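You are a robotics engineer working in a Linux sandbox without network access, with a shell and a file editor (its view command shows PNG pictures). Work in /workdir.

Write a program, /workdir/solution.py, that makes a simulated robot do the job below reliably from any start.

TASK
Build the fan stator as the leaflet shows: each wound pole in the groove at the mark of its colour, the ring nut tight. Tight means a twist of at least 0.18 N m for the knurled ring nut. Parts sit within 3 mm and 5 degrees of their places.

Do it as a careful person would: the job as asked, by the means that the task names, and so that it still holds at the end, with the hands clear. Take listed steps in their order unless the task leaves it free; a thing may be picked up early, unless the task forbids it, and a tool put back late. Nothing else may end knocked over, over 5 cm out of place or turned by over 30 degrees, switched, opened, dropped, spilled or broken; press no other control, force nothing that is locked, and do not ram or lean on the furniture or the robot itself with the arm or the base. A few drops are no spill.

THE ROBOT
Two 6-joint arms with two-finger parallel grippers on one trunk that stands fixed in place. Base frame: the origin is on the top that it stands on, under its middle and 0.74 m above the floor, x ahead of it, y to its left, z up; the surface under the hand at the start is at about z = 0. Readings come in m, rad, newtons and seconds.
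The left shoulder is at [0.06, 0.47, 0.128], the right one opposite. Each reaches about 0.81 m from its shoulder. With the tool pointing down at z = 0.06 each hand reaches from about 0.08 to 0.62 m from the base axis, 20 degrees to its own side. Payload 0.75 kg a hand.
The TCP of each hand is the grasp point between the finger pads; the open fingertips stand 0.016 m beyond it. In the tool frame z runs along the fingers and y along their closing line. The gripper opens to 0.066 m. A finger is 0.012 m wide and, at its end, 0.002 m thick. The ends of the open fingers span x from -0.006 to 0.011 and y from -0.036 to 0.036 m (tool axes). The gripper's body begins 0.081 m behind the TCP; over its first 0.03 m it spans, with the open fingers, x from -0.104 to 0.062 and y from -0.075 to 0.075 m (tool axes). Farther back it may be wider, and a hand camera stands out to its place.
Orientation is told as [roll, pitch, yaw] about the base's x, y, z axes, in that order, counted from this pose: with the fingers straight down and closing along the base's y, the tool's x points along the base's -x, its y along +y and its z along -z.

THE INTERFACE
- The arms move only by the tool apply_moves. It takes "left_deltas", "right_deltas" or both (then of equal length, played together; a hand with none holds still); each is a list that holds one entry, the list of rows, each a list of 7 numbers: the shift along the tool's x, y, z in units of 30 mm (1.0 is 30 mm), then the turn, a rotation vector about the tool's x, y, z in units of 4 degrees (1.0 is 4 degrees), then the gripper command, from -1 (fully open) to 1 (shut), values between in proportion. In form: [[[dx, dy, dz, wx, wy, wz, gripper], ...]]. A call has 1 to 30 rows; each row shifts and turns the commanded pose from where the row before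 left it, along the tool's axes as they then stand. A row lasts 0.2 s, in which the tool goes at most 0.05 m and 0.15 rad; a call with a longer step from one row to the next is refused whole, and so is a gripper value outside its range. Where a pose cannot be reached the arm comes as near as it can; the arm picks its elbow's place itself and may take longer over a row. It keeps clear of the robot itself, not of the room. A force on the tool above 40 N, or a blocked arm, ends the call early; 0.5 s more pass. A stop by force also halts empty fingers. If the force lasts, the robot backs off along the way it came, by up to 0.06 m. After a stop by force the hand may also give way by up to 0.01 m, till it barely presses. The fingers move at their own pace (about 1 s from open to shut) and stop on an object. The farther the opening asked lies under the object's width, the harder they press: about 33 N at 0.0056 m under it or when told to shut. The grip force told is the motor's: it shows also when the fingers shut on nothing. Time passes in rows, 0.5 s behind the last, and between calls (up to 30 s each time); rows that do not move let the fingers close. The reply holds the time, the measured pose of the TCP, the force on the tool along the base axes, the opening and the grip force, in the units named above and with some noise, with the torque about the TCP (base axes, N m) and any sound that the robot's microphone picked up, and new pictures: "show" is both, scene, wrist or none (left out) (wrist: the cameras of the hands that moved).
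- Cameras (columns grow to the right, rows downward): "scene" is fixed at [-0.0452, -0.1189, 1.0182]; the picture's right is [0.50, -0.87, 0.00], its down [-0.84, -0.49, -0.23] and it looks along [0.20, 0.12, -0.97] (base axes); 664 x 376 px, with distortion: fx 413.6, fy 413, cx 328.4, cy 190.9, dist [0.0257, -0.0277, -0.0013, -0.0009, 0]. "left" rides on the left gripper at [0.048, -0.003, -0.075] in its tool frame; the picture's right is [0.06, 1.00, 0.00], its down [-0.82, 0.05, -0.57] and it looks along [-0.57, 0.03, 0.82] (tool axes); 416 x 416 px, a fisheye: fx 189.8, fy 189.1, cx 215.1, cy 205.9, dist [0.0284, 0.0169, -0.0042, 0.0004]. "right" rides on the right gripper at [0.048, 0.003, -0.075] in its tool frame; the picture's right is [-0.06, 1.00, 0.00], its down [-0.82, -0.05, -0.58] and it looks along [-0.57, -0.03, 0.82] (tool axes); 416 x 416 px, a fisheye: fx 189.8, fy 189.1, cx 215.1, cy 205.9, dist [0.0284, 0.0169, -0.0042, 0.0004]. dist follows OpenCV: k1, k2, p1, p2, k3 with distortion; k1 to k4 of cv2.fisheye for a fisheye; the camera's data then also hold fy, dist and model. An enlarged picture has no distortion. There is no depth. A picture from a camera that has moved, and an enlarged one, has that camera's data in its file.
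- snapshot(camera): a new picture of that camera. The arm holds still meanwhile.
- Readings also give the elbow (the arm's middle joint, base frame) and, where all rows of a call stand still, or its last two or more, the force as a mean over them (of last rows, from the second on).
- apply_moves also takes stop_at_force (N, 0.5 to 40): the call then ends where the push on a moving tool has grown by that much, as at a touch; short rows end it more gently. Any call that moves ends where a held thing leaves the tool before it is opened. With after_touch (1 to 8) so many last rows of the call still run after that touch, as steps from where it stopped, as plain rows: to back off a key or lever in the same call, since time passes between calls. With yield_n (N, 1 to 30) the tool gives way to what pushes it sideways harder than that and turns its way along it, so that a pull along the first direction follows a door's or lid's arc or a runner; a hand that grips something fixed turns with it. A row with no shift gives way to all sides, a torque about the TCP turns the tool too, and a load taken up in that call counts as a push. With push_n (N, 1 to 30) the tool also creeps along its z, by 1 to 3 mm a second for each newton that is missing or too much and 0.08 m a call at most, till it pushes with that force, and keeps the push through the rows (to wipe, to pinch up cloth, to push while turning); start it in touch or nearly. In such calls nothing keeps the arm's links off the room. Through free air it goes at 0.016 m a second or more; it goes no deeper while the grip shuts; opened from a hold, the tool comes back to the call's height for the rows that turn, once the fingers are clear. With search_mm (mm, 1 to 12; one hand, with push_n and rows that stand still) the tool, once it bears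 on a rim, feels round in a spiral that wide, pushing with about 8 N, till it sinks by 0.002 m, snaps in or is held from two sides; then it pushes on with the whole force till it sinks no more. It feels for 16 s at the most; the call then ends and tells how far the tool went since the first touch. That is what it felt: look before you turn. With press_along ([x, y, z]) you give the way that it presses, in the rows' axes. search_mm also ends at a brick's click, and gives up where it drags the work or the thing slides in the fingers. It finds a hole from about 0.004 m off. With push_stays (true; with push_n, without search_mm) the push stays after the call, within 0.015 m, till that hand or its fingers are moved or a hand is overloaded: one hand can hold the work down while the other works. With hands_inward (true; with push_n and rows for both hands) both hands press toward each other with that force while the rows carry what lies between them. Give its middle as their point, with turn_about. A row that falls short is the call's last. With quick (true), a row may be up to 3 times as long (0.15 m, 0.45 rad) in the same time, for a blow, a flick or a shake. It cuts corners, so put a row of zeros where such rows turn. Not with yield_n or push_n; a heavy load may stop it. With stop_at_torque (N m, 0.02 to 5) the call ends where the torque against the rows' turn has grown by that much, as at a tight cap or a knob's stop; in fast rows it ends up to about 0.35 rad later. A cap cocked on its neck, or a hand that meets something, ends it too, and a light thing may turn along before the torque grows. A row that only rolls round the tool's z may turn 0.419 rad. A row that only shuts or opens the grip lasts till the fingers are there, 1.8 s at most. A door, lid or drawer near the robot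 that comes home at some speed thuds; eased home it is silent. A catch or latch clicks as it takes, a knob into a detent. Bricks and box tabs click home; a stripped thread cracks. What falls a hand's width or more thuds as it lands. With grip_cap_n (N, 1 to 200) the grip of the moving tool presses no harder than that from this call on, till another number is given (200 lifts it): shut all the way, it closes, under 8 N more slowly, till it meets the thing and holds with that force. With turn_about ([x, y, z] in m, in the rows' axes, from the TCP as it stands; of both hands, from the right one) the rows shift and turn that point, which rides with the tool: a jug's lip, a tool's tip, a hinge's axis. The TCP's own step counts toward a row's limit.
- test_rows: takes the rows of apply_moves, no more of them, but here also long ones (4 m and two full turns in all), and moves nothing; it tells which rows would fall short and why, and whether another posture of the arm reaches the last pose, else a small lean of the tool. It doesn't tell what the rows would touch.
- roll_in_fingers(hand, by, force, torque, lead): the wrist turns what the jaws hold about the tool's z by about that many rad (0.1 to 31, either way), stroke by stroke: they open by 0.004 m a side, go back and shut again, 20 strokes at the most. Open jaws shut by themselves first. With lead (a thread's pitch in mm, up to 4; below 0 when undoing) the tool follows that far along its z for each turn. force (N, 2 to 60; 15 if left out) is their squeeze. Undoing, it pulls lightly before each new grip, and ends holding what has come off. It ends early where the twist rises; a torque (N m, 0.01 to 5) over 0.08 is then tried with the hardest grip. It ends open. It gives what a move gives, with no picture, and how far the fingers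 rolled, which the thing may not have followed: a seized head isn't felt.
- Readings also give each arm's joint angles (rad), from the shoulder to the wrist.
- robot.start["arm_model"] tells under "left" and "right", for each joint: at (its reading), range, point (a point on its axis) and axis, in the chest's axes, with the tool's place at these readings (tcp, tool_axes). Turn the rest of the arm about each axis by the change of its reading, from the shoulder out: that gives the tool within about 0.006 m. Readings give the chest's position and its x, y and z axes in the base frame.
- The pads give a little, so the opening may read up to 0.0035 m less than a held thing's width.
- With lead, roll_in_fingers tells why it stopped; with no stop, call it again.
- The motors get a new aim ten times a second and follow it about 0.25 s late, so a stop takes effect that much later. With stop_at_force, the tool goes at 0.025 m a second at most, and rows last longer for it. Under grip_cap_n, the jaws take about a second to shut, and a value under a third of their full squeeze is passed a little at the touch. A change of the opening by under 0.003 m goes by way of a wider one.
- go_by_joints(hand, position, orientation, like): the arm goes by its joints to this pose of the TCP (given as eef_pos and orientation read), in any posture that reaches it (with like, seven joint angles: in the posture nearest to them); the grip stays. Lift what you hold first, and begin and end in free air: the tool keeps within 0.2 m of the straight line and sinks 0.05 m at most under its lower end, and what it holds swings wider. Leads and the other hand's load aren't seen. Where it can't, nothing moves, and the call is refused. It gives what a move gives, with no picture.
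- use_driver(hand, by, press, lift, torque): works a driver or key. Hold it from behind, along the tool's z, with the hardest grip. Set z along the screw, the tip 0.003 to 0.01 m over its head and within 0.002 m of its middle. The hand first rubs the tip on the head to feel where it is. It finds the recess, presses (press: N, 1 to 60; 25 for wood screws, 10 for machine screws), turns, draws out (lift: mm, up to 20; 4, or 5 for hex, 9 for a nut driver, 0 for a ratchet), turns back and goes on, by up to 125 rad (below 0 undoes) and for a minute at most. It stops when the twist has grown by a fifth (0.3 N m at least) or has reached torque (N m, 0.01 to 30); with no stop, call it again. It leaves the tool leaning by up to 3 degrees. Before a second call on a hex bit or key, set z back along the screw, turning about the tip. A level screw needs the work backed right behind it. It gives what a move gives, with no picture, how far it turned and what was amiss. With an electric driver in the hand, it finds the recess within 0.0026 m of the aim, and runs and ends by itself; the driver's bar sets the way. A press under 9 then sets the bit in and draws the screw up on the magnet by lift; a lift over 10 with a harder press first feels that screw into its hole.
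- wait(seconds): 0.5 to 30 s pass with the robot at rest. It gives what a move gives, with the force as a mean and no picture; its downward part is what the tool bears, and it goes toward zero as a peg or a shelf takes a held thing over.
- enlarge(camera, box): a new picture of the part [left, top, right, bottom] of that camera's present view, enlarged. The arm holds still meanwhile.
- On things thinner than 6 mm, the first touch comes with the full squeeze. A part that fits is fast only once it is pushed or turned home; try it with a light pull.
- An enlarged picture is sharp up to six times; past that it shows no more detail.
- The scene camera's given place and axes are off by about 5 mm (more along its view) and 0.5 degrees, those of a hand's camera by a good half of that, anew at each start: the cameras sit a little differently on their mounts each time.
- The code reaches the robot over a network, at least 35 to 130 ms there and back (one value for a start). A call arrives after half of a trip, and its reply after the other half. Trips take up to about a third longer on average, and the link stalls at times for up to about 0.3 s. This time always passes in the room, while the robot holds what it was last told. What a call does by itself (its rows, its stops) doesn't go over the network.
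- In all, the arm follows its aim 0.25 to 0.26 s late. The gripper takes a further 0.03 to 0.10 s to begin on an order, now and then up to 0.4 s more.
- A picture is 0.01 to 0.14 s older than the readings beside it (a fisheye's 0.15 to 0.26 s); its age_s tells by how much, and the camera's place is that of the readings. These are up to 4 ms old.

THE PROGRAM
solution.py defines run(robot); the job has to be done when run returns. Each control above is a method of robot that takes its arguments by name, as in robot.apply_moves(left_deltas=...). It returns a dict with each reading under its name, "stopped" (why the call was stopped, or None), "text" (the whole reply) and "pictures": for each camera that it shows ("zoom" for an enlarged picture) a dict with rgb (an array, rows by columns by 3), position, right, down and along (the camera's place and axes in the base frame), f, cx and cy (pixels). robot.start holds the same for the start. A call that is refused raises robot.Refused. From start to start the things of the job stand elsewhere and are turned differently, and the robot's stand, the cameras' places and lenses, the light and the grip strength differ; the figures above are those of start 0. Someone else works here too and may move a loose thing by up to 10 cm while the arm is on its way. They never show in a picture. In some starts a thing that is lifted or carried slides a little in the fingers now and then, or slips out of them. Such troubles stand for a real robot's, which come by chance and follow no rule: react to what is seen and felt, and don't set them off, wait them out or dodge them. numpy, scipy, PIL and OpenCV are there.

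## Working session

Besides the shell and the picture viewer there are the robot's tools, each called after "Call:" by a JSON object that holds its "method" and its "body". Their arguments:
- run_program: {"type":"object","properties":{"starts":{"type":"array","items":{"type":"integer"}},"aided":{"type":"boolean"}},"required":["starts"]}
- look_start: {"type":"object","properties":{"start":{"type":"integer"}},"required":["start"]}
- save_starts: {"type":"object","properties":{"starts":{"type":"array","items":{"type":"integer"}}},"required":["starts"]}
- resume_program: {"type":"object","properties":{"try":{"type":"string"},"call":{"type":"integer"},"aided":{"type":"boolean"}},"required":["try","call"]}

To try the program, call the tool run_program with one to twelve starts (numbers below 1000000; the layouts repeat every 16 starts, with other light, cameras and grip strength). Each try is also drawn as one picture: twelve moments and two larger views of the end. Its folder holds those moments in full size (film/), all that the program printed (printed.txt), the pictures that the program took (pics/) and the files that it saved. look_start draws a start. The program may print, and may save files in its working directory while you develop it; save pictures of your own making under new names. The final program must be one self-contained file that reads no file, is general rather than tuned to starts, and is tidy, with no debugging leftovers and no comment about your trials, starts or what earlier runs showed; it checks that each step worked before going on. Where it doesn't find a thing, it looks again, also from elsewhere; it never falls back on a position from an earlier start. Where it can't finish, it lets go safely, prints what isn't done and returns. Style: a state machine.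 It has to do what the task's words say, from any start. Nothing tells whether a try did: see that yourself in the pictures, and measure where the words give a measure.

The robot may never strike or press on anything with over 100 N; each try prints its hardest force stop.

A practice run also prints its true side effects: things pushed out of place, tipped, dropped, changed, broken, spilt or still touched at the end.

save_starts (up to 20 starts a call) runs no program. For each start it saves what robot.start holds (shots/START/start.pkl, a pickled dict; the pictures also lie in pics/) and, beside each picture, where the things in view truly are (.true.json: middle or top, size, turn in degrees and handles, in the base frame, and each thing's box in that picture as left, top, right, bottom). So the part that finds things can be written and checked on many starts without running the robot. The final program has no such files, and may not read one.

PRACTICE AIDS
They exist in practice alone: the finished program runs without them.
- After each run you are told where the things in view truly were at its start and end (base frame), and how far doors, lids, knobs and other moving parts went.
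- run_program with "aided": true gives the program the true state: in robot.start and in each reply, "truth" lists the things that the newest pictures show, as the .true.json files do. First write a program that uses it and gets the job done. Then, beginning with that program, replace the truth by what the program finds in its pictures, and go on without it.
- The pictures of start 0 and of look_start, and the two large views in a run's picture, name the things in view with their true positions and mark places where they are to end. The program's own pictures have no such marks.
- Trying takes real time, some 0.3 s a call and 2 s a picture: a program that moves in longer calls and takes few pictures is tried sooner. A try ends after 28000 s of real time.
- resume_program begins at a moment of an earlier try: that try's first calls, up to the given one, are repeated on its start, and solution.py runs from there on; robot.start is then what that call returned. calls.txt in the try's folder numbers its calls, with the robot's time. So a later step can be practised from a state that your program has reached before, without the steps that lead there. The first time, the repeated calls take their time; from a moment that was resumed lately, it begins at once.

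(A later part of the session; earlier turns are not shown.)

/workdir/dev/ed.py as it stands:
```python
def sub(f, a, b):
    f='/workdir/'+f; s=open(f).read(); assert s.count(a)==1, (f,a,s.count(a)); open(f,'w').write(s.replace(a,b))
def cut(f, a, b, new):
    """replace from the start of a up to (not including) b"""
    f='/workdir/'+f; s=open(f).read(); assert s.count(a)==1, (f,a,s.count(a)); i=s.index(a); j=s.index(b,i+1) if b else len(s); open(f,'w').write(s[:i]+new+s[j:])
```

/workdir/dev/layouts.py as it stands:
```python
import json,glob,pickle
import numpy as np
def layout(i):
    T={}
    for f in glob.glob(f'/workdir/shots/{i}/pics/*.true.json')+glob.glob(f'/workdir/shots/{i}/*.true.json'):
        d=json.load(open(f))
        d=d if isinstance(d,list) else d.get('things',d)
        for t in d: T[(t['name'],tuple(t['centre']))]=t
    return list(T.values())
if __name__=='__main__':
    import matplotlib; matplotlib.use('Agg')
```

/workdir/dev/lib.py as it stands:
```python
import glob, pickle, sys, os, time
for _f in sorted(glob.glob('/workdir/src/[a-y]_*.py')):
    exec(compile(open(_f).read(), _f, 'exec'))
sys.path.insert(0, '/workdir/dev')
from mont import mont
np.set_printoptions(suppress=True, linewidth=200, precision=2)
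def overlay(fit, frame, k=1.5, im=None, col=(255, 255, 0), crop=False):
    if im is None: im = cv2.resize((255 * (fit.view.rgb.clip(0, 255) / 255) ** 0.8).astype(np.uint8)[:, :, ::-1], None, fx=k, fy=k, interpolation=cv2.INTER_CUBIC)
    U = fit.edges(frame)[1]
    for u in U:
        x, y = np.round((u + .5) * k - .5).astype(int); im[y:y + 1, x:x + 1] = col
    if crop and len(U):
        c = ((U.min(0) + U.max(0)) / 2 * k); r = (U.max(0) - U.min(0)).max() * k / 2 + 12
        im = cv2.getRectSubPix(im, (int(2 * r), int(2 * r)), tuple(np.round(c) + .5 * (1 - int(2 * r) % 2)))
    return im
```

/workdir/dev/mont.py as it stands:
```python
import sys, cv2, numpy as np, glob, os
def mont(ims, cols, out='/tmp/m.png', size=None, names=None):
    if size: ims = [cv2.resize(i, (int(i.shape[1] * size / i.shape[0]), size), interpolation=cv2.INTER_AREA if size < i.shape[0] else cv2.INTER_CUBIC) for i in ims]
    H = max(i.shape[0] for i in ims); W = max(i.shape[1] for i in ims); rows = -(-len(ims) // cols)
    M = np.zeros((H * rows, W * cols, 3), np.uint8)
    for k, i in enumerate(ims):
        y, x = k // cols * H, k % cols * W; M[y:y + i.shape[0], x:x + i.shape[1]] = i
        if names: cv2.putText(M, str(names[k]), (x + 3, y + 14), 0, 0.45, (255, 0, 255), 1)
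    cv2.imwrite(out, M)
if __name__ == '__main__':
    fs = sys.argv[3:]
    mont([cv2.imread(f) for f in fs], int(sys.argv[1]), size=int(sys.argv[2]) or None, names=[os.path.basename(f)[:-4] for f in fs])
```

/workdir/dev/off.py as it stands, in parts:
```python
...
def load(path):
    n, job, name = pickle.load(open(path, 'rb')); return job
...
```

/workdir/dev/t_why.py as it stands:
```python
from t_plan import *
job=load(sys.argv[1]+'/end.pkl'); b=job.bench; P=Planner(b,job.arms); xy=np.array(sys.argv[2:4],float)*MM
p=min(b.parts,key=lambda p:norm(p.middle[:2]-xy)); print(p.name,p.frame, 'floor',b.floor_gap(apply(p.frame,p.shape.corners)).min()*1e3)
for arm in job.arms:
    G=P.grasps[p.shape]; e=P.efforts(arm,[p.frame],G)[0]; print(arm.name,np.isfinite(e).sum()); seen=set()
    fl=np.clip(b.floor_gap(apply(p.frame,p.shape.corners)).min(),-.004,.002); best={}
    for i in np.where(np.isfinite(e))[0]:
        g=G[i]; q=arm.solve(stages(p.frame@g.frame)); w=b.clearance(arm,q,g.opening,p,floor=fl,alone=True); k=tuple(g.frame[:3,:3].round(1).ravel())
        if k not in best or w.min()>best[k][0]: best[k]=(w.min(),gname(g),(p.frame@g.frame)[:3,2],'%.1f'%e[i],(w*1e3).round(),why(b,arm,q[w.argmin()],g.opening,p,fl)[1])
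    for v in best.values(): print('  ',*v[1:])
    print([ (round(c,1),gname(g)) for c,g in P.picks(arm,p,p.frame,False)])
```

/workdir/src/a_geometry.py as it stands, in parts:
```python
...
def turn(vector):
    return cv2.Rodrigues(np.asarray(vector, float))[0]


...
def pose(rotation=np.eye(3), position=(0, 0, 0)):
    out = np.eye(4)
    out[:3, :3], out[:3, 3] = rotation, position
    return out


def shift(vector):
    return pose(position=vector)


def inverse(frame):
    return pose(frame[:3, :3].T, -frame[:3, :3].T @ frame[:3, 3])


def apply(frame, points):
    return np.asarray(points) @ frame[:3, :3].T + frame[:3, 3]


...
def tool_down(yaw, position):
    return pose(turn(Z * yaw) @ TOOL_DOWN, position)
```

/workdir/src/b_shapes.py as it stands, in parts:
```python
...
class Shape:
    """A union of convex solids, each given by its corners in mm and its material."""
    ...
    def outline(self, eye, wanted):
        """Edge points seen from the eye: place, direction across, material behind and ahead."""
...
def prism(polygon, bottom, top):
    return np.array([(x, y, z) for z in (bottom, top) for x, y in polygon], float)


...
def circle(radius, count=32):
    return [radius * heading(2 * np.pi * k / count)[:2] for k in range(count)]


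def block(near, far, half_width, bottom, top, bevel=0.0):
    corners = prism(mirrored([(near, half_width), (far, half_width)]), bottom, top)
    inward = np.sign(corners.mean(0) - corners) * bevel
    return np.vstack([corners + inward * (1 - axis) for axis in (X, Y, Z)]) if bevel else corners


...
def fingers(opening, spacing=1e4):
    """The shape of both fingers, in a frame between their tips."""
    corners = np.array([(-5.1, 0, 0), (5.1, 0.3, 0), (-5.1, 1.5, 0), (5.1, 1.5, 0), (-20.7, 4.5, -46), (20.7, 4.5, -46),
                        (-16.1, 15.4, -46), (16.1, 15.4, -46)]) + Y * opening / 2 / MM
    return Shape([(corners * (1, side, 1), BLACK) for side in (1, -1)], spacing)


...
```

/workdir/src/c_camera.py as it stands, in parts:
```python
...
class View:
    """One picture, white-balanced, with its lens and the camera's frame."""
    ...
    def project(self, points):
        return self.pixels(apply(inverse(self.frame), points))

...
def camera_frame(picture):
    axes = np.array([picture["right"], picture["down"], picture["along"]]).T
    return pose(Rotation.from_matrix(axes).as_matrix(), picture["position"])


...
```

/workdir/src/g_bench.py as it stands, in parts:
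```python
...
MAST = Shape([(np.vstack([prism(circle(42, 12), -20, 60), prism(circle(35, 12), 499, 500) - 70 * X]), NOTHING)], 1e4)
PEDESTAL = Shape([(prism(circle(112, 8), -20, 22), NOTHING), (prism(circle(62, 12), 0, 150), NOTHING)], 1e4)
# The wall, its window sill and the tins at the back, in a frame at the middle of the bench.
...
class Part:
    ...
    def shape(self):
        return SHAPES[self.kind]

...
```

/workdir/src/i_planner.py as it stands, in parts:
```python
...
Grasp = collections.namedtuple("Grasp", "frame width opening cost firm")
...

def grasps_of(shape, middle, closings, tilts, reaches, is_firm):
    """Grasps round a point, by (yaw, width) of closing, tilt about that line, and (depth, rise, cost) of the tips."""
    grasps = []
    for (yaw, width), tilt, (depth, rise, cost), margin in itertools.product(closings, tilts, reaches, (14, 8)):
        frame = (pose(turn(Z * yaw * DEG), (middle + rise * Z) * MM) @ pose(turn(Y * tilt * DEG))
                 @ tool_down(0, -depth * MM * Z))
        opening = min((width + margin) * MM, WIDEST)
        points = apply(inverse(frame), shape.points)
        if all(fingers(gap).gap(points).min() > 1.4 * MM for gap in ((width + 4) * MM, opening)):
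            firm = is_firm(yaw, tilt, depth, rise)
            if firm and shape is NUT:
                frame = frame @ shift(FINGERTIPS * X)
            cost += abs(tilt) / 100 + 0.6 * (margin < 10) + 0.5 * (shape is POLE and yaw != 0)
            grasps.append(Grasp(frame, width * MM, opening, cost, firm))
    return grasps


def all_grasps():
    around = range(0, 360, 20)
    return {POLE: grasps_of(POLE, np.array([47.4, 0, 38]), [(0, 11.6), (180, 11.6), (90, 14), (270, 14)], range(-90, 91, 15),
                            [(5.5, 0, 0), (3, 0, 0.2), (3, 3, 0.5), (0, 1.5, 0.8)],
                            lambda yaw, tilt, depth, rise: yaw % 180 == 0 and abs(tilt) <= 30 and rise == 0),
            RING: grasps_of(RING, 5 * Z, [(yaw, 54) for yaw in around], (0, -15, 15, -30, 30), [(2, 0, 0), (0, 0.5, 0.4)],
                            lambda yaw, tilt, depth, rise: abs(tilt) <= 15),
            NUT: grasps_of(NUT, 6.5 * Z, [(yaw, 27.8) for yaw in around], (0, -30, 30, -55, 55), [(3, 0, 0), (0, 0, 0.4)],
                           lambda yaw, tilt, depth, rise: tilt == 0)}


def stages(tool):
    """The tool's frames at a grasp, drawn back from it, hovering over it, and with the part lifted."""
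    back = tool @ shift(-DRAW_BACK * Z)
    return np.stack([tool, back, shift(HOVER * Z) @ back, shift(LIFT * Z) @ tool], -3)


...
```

View /tmp/m.png

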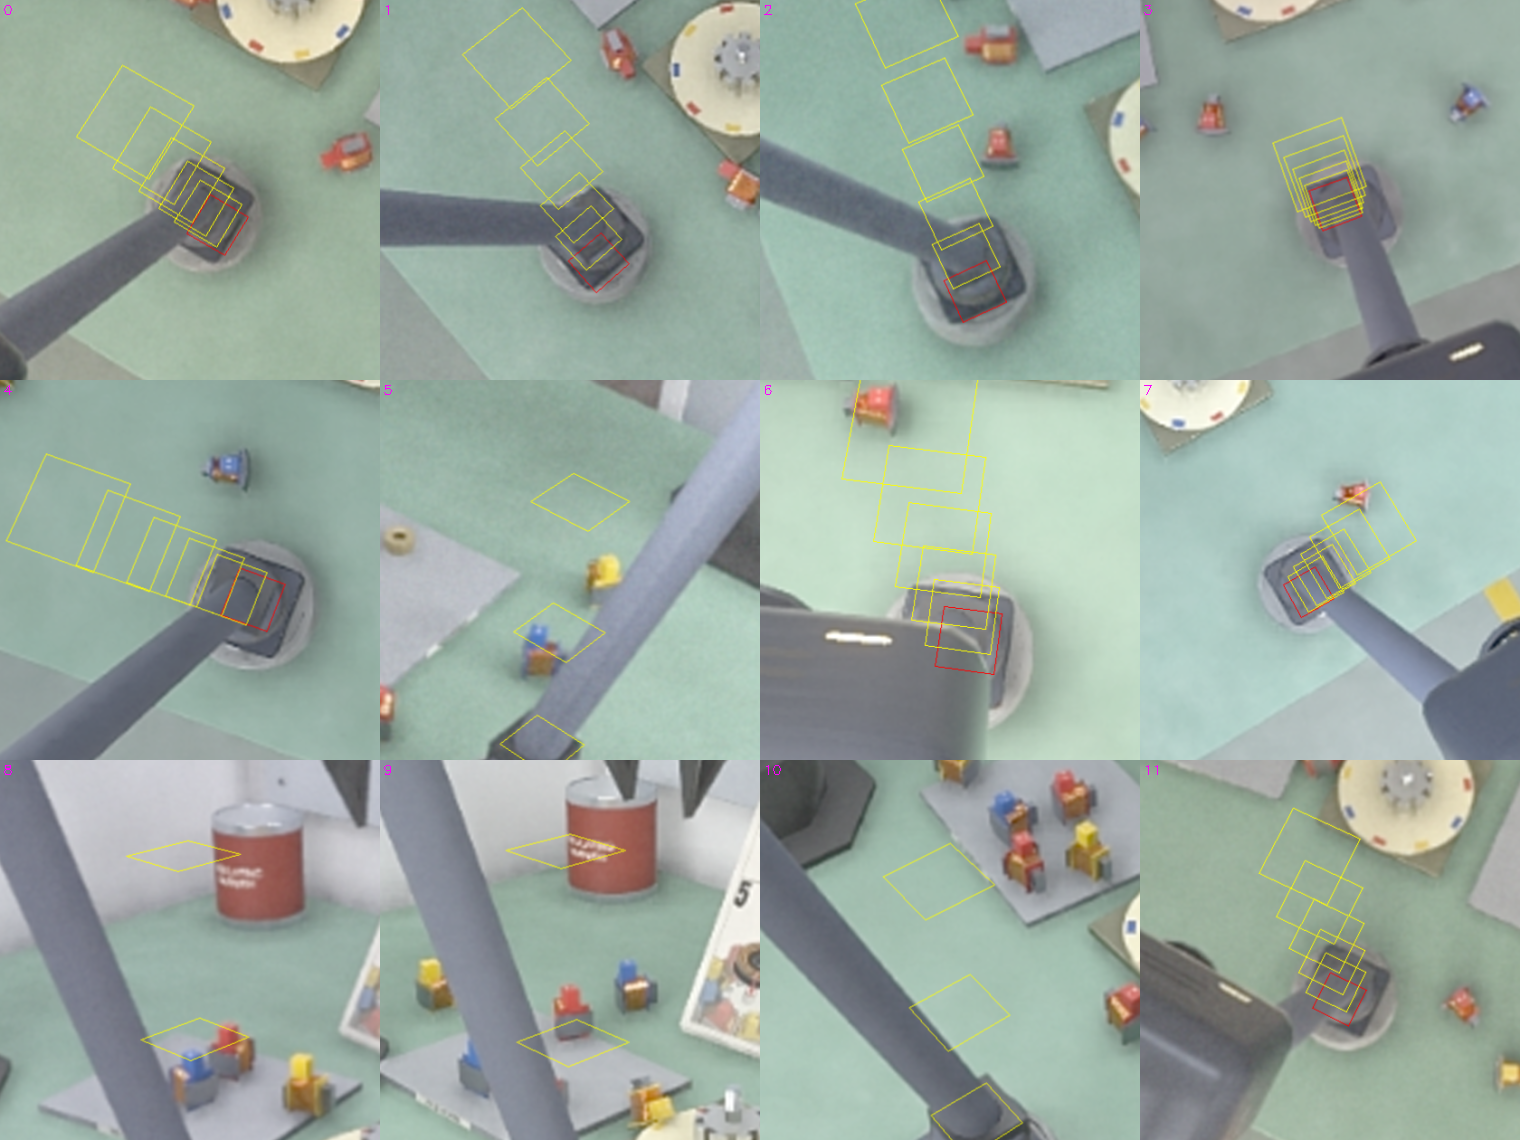

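```bash
cd /workdir/dev && cat > t_mast.py <<'E'
from lib import *
ims=[]
S=Shape([(prism(circle(51,16),0,40),BLACK),(block(-34,34,34,0,82),STEEL),(prism(circle(28,12),0,103),BRASS),(np.vstack([prism(circle(19,12),89,90),prism(circle(19,12),499,500)-165*X]),CREAM)],3)
for i in (0,2,3,5,8,9,14,15):
    st=pickle.load(open(f'/workdir/shots/{i}/start.pkl','rb')); p=st['pictures']['scene']; v=View(p,np.ones(3),camera_frame(p)); k=3
    im=cv2.resize((255*(v.rgb.clip(0,255)/255)**.6).astype(np.uint8)[:,:,::-1],None,fx=k,fy=k,interpolation=cv2.INTER_CUBIC)
    for u in v.project(S.outline(v.frame[:3,3],np.ones(len(S.points),bool))[0]): cv2.circle(im,tuple(((u+.5)*k-.5).round().astype(int)),1,(0,255,255),-1)
    c=(v.project(np.array([-.04,0,.16]))+.5)*k
    ims.append(cv2.getRectSubPix(im,(520,520),tuple(c)))
mont(ims,4,size=360)
E
python t_mast.py
```

```text
(no output)
```

View /tmp/m.png

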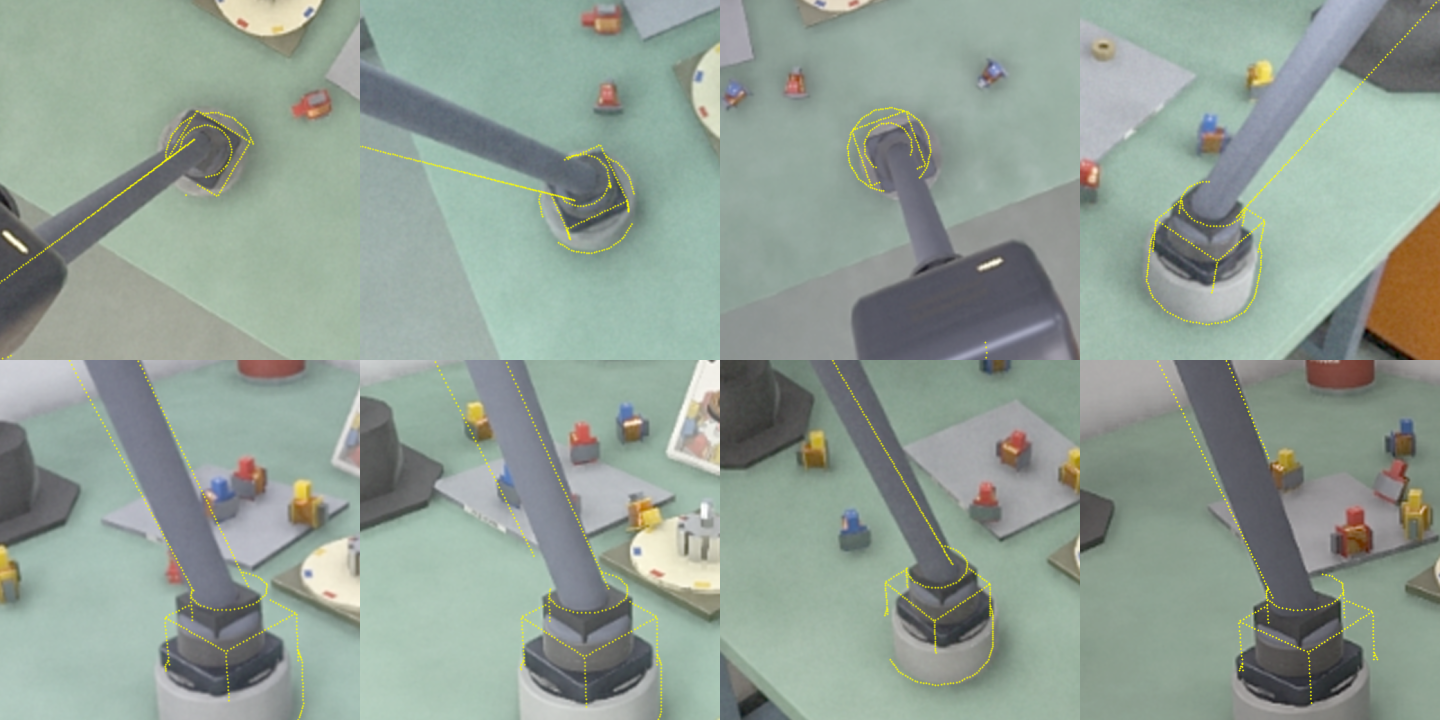

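```bash
cd /workdir/dev && python - <<'E'
from ed import *
cut('src/g_bench.py','MAST = ','PEDESTAL','''MAST = Shape([(prism(circle(52, 12), -20, 62), NOTHING), (prism(circle(38, 12), 0, 104), NOTHING),
              (np.vstack([prism(circle(23, 12), 89, 90), prism(circle(23, 12), 499, 500) - 145 * X]), NOTHING)], 1e4)
''')
sub('src/i_planner.py','(3, 3, 0.5), (0, 1.5, 0.8)]','(3, 2.5, 0.5), (0, 1.5, 0.8), (2, 5, 1.0)]')
E
python t_plan.py ../runs/025_start[0123467]
```

```text
5_start0 rL:0.0(0s) rL*3.8(1s) rL:0.4(0s) rR*2.8(7s) rR*4.1(1s) rL:0.0(0s) yR:0.8(0s) yL*5.0(1s) yL:0.3(0s) yL*4.7(4s) yL*4.3(1s) yL:0.8(0s) bL:0.3(0s) bL:0.3(0s) bR:0.7(0s) cR:1.5(0s) rR:1.1(0s)
5_start1 rL:0.3(0s) rL*3.5(10s) rL*3.7(0s) rL:0.0(0s) FAIL red pole [(array([137., -43.,  11.]), array([ 0.39, -0.92, -0.01]))]
5_start2 rL:0.0(0s) rL:0.4(0s) rL*3.9(0s) rL:0.0(0s) yR:0.3(0s) yL:0.8(0s) yL:2.5(0s) bL:0.3(0s) bL:0.3(0s) bR:0.8(0s) cR:1.5(0s) rR:0.6(0s)
5_start3 rL:0.0(0s) rL:0.0(0s) rR:0.5(0s) yL:0.3(0s) yR:0.5(0s) FAIL yellow pole [(array([166., 277.,  14.]), array([0.3 , 0.95, 0.  ]))]
5_start4 rL:0.0(0s) rR*5.2(1s) rR:0.0(0s) rL*5.1(1s) rL:0.0(0s) yL:0.3(0s) yR:0.8(0s) yL:2.4(0s) bR:0.3(0s) bL:0.3(0s) bR:0.8(0s) cR:1.4(0s) rR:0.8(0s)
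5_start6 rL:0.0(0s) rL:0.0(0s) rR:0.0(0s) yL:0.3(0s) yR:0.3(0s) yL:1.5(0s) bL:0.3(0s) bR:0.3(0s) bL:1.1(0s) cR:1.5(0s) rR:0.7(0s)
5_start7 rL:0.0(0s) rL:0.0(0s) rR:0.0(0s) yL:0.8(0s) yR*4.4(1s) yR:0.3(0s) FAIL yellow pole [(array([166., 329.,  12.]), array([0.31, 0.95, 0.  ]))]
```

```bash
cd /workdir/dev && python t_why.py ../runs/025_start3 166 277 | cut -c1-200; python t_why.py ../runs/025_start1 137 -43 | cut -c1-200
```

```text
yellow pole [[ 0.25 -0.08 -0.96  0.18]
 [-0.92  0.29 -0.26  0.32]
 [ 0.3   0.95  0.    0.  ]
 [ 0.    0.    0.    1.  ]] floor 2.079679536486199
left 68
   z[-0.  -0.9 -0.5] y[-1.  0.  0.] at[47.  0. 40.] op28 [ 0.55 -0.12 -0.83] 0.8 [  3.  -7. -10. -11.] [(-10.5, 'ROOM', 'arm'), (35.5, 'MAST', 'arm')]
   z[-0.  -1.  -0.3] y[-1.  0.  0.] at[47. -5. 37.] op22 [ 0.32 -0.21 -0.92] 0.3 [ -3.  -8. -30. -22.] [(-30.3, 'ROOM', 'arm'), (37.3, 'MAST', (-27, -58, -108))]
   z[-0. -1. -0.] y[-1.  0.  0.] at[47. -3. 40.] op28 [ 0.08 -0.29 -0.95] 0.2 [ -5.  -5. -31. -22.] [(-30.9, 'ROOM', 'arm'), (37.0, 'PEDESTAL', (8, 38, -121))]
   z[-0. -1. -0.] y[ 1. -0.  0.] at[47. -3. 40.] op28 [ 0.08 -0.29 -0.95] 0.3 [ -9. -11. -37. -28.] [(-37.4, 'ROOM', 'arm'), (37.3, 'PEDESTAL', (-10, -77, -121))]
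   z[-0.  -1.  -0.3] y[ 1. -0.  0.] at[47. -5. 37.] op22 [ 0.32 -0.21 -0.92] 0.4 [ -3.  -8. -30. -22.] [(-29.7, 'ROOM', 'arm'), (37.6, 'PEDESTAL', (25, -77, -121))]
   z[-0.  -0.9 -0.5] y[ 1. -0.  0.] at[47.  0. 40.] op28 [ 0.55 -0.12 -0.83] 0.6 [  6.  -9. -11. -12.] [(-11.8, 'ROOM', 'arm'), (33.8, 'MAST', 'arm')]
   z[-0.  -0.7 -0.7] y[ 1. -0.  0.] at[47.  0. 40.] op28 [ 0.74 -0.02 -0.68] 1.0 [-11.   6.   7.  -0.] [(-10.9, 'floor', (-124, -36, -114)), (22.0, 'PEDESTAL', (-10, -77, -95))]
   z[-0.  -0.5 -0.9] y[ 1. -0.  0.] at[47.  0. 40.] op28 [ 0.87  0.09 -0.48] 1.7 [-52. -40.  -0.   8.] [(-52.2, 'floor', (-124, -36, -114)), (20.1, 'PEDESTAL', (8, -77, -95))]
[]
right 0
[]
red pole [[ 0.89  0.38 -0.27  0.11]
 [ 0.25  0.09  0.96 -0.07]
 [ 0.39 -0.92 -0.01 -0.  ]
 [ 0.    0.    0.    1.  ]] floor -1.5282510368438909
left 68
   z[ 0.  1. -0.] y[-1.  0.  0.] at[47.  0. 40.] op28 [ 0.38  0.09 -0.92] 0.7 [-11. -10.  14.  18.] [(-11.5, 'MAST', (-27, 77, -121)), (6.8, 'floor', (-5, -14, 0))]
   z[ 0.   1.  -0.3] y[-1.  0.  0.] at[47.  0. 40.] op28 [ 0.43 -0.16 -0.89] 0.4 [-28. -28.  -7.   2.] [(-27.8, 'MAST', (-27, 77, -95)), (22.9, 'HUB', (-5, -16, 0))]
   z[ 0.   0.9 -0.5] y[-1.  0.  0.] at[47.  5. 35.] op28 [ 0.46 -0.4  -0.79] 0.6 [-26. -26. -10.  -9.] [(-25.9, 'MAST', (-10, 77, -108)), (17.9, 'HUB', (-8, -18, -7))]
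   z[ 0.   0.7 -0.7] y[-1.  0.  0.] at[47.  1. 42.] op28 [ 0.46 -0.62 -0.64] 1.1 [-25. -24.  -7.  -7.] [(-25.0, 'MAST', (25, 77, -121)), (-16.9, 'floor', (-124, 36, -114))]
   z[ 0.   0.7 -0.7] y[ 1. -0.  0.] at[47.  1. 42.] op28 [ 0.46 -0.62 -0.64] 1.1 [-26. -25.  -5.  -8.] [(-26.2, 'MAST', (-27, -77, -121)), (2.2, 'floor', (5, 14, 0))]
   z[ 0.   0.9 -0.5] y[ 1. -0.  0.] at[47.  5. 35.] op28 [ 0.46 -0.4  -0.79] 0.6 [-26. -27.  -9.  -8.] [(-27.1, 'MAST', (8, -77, -108)), (17.9, 'HUB', (8, 18, -7))]
   z[ 0.   1.  -0.3] y[ 1. -0.  0.] at[47.  0. 40.] op28 [ 0.43 -0.16 -0.89] 0.3 [-27. -27.  -7.   2.] [(-27.3, 'MAST', (25, -77, -95)), (22.9, 'HUB', (5, 16, 0))]
   z[ 0.  1. -0.] y[ 1. -0.  0.] at[47.  0. 40.] op28 [ 0.38  0.09 -0.92] 0.2 [-10.  -9.  16.  20.] [(-9.8, 'MAST', (25, -77, -121)), (6.8, 'floor', (5, 14, 0))]
[]
right 25
   z[ 0.  1. -0.] y[-1.  0.  0.] at[47.  0. 40.] op28 [ 0.38  0.09 -0.92] 0.2 [-11. -10.  14.  18.] [(-11.5, 'MAST', (-27, 77, -121)), (6.8, 'floor', (-5, -14, 0))]
   z[ 0.   1.  -0.3] y[-1.  0.  0.] at[47.  0. 40.] op28 [ 0.43 -0.16 -0.89] 0.3 [-28. -28.  -7.   2.] [(-27.8, 'MAST', (-27, 77, -95)), (22.9, 'HUB', (-5, -16, 0))]
   z[ 0.   0.9 -0.5] y[-1.  0.  0.] at[47.  5. 35.] op28 [ 0.46 -0.4  -0.79] 0.8 [-26. -26. -10.  -9.] [(-25.9, 'MAST', (-10, 77, -108)), (17.9, 'HUB', (-8, -18, -7))]
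[]
```

```bash
cd /workdir/dev && python - <<'E'
from ed import *
cut('src/i_planner.py','def grasps_of','def stages','''def grasps_of(shape, centre, width, tilts, reaches, firm_tilt=-1, cost=0.0):
    """Grasps that close along the y of the frame centre, tilted about it, by (depth, rise, cost) of the fingertips."""
    grasps = []
    for flip, tilt, (depth, rise, extra), margin in itertools.product((0, np.pi), tilts, reaches, (14 * MM, 8 * MM)):
        frame = centre @ pose(turn(Y * tilt * DEG), rise * MM * Z) @ tool_down(flip, -depth * MM * Z)
        opening = min(width + margin, WIDEST)
        points = apply(inverse(frame), shape.points)
        if all(fingers(gap).gap(points).min() > 1.4 * MM for gap in (width + 4 * MM, opening)):
            firm = abs(tilt) <= firm_tilt and rise == 0
            if firm and shape is NUT:
                frame = frame @ shift(FINGERTIPS * X)
            awkward = min(abs(tilt), 45) / 100 + 0.6 * (margin < 10 * MM) + 0.5 * (shape is POLE and firm and flip > 0)
            grasps.append(Grasp(frame, width, opening, cost + extra + awkward, firm))
    return grasps


def all_grasps():
    """A pole is held by its terminal block or, only to shift it, over its height; ring and nut by their rims."""
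    terminal, tilts = shift(np.array([47.4, 0, 38]) * MM), range(-90, 91, 15)
    reaches = [(5.5, 0, 0), (3, 0, 0.2), (3, 2.5, 0.5), (0, 1.5, 0.8), (2, 5, 1.0)]
    pole = (grasps_of(POLE, terminal, 11.6 * MM, tilts, reaches, firm_tilt=30)
            + grasps_of(POLE, terminal @ pose(turn(Z * 90 * DEG)), 14 * MM, tilts, reaches)
            + grasps_of(POLE, pose(turn(X * 90 * DEG), np.array([46.5, 0, 22.5]) * MM), 45 * MM, range(0, 360, 15),
                        [(3, 0, 0), (0, 0, 0.3)]))
    ring, nut = [], []
    for across in (turn(Z * yaw * DEG) for yaw in range(0, 180, 20)):
        ring += grasps_of(RING, pose(across, RING.centre), 54 * MM, (0, -15, 15, -30, 30), [(2, 0, 0), (0, 0, 0.4)], 15)
        nut += grasps_of(NUT, pose(across, NUT.centre), 27.8 * MM, (0, -30, 30, -55, 55), [(3, 0, 0), (0, 0, 0.4)], 0)
    return {POLE: pole, RING: ring, NUT: nut}


''')
sub('src/i_planner.py',', firm_tilt=-1, cost=0.0):',', firm_tilt=-1):')
sub('src/i_planner.py','cost + extra + awkward','extra + awkward')
E
python t_plan.py ../runs/025_start[0123467]
```

```text
5_start0 rL:0.0(0s) rL*3.6(1s) rL:0.4(0s) rL*1.7(4s) rR*3.5(1s) rR:0.4(0s) yR:0.8(0s) yL*4.4(1s) yL:0.3(0s) yL*1.2(3s) yL*3.8(1s) yL:0.8(0s) bL:0.3(0s) bL:0.3(0s) bR:0.7(0s) cR:1.5(0s) rR:1.1(0s)
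5_start1 rL:0.3(0s) rL*0.9(6s) rL*3.2(1s) rL:0.4(0s) rL*0.8(4s) rL*3.5(1s) rL:0.4(0s) yL:0.3(0s) yR:0.3(0s) yL:0.8(0s) bL:0.3(0s) bL:0.4(0s) bR:0.8(0s) cR:1.5(0s) rR:0.6(0s)
5_start2 rL:0.0(0s) rL:0.4(0s) rL*4.5(0s) rL:0.0(0s) yR:0.3(0s) yL:0.8(0s) yL:2.5(0s) bL:0.3(0s) bL:0.3(0s) bR:0.8(0s) cR:1.5(0s) rR:0.6(0s)
5_start3 rL:0.0(0s) rL:0.0(0s) rR:0.5(0s) yL:0.3(0s) yR:0.5(0s) yL*1.2(2s) yR*4.2(1s) yL:0.8(0s) bR:0.4(0s) bL:0.5(0s) bL:1.5(0s) cR:1.5(0s) rR:0.5(0s)
5_start4 rL:0.0(0s) rR*4.7(1s) rR:0.0(0s) rL*4.5(1s) rL:0.0(0s) yL:0.3(0s) yR:0.8(0s) yL:2.4(0s) bR:0.3(0s) bL:0.3(0s) bR:0.8(0s) cR:1.3(0s) rR:0.8(0s)
5_start6 rL:0.0(0s) rL:0.0(0s) rR:0.0(0s) yL:0.3(0s) yR:0.3(0s) yL:1.5(0s) bL:0.3(0s) bR:0.3(0s) bL:1.1(0s) cR:1.5(0s) rR:0.7(0s)
5_start7 rL:0.0(0s) rL:0.0(0s) rR:0.0(0s) yL:0.8(0s) yR*4.1(1s) yR:0.3(0s) yL*2.8(5s) yL*3.9(1s) yL:0.3(0s) bL:0.4(0s) bL:0.6(0s) bR:0.8(0s) cR:1.5(0s) FAIL ring nut [(array([407., 133.,  10.]), array([0.69, 0.7 , 0.17]))]
```

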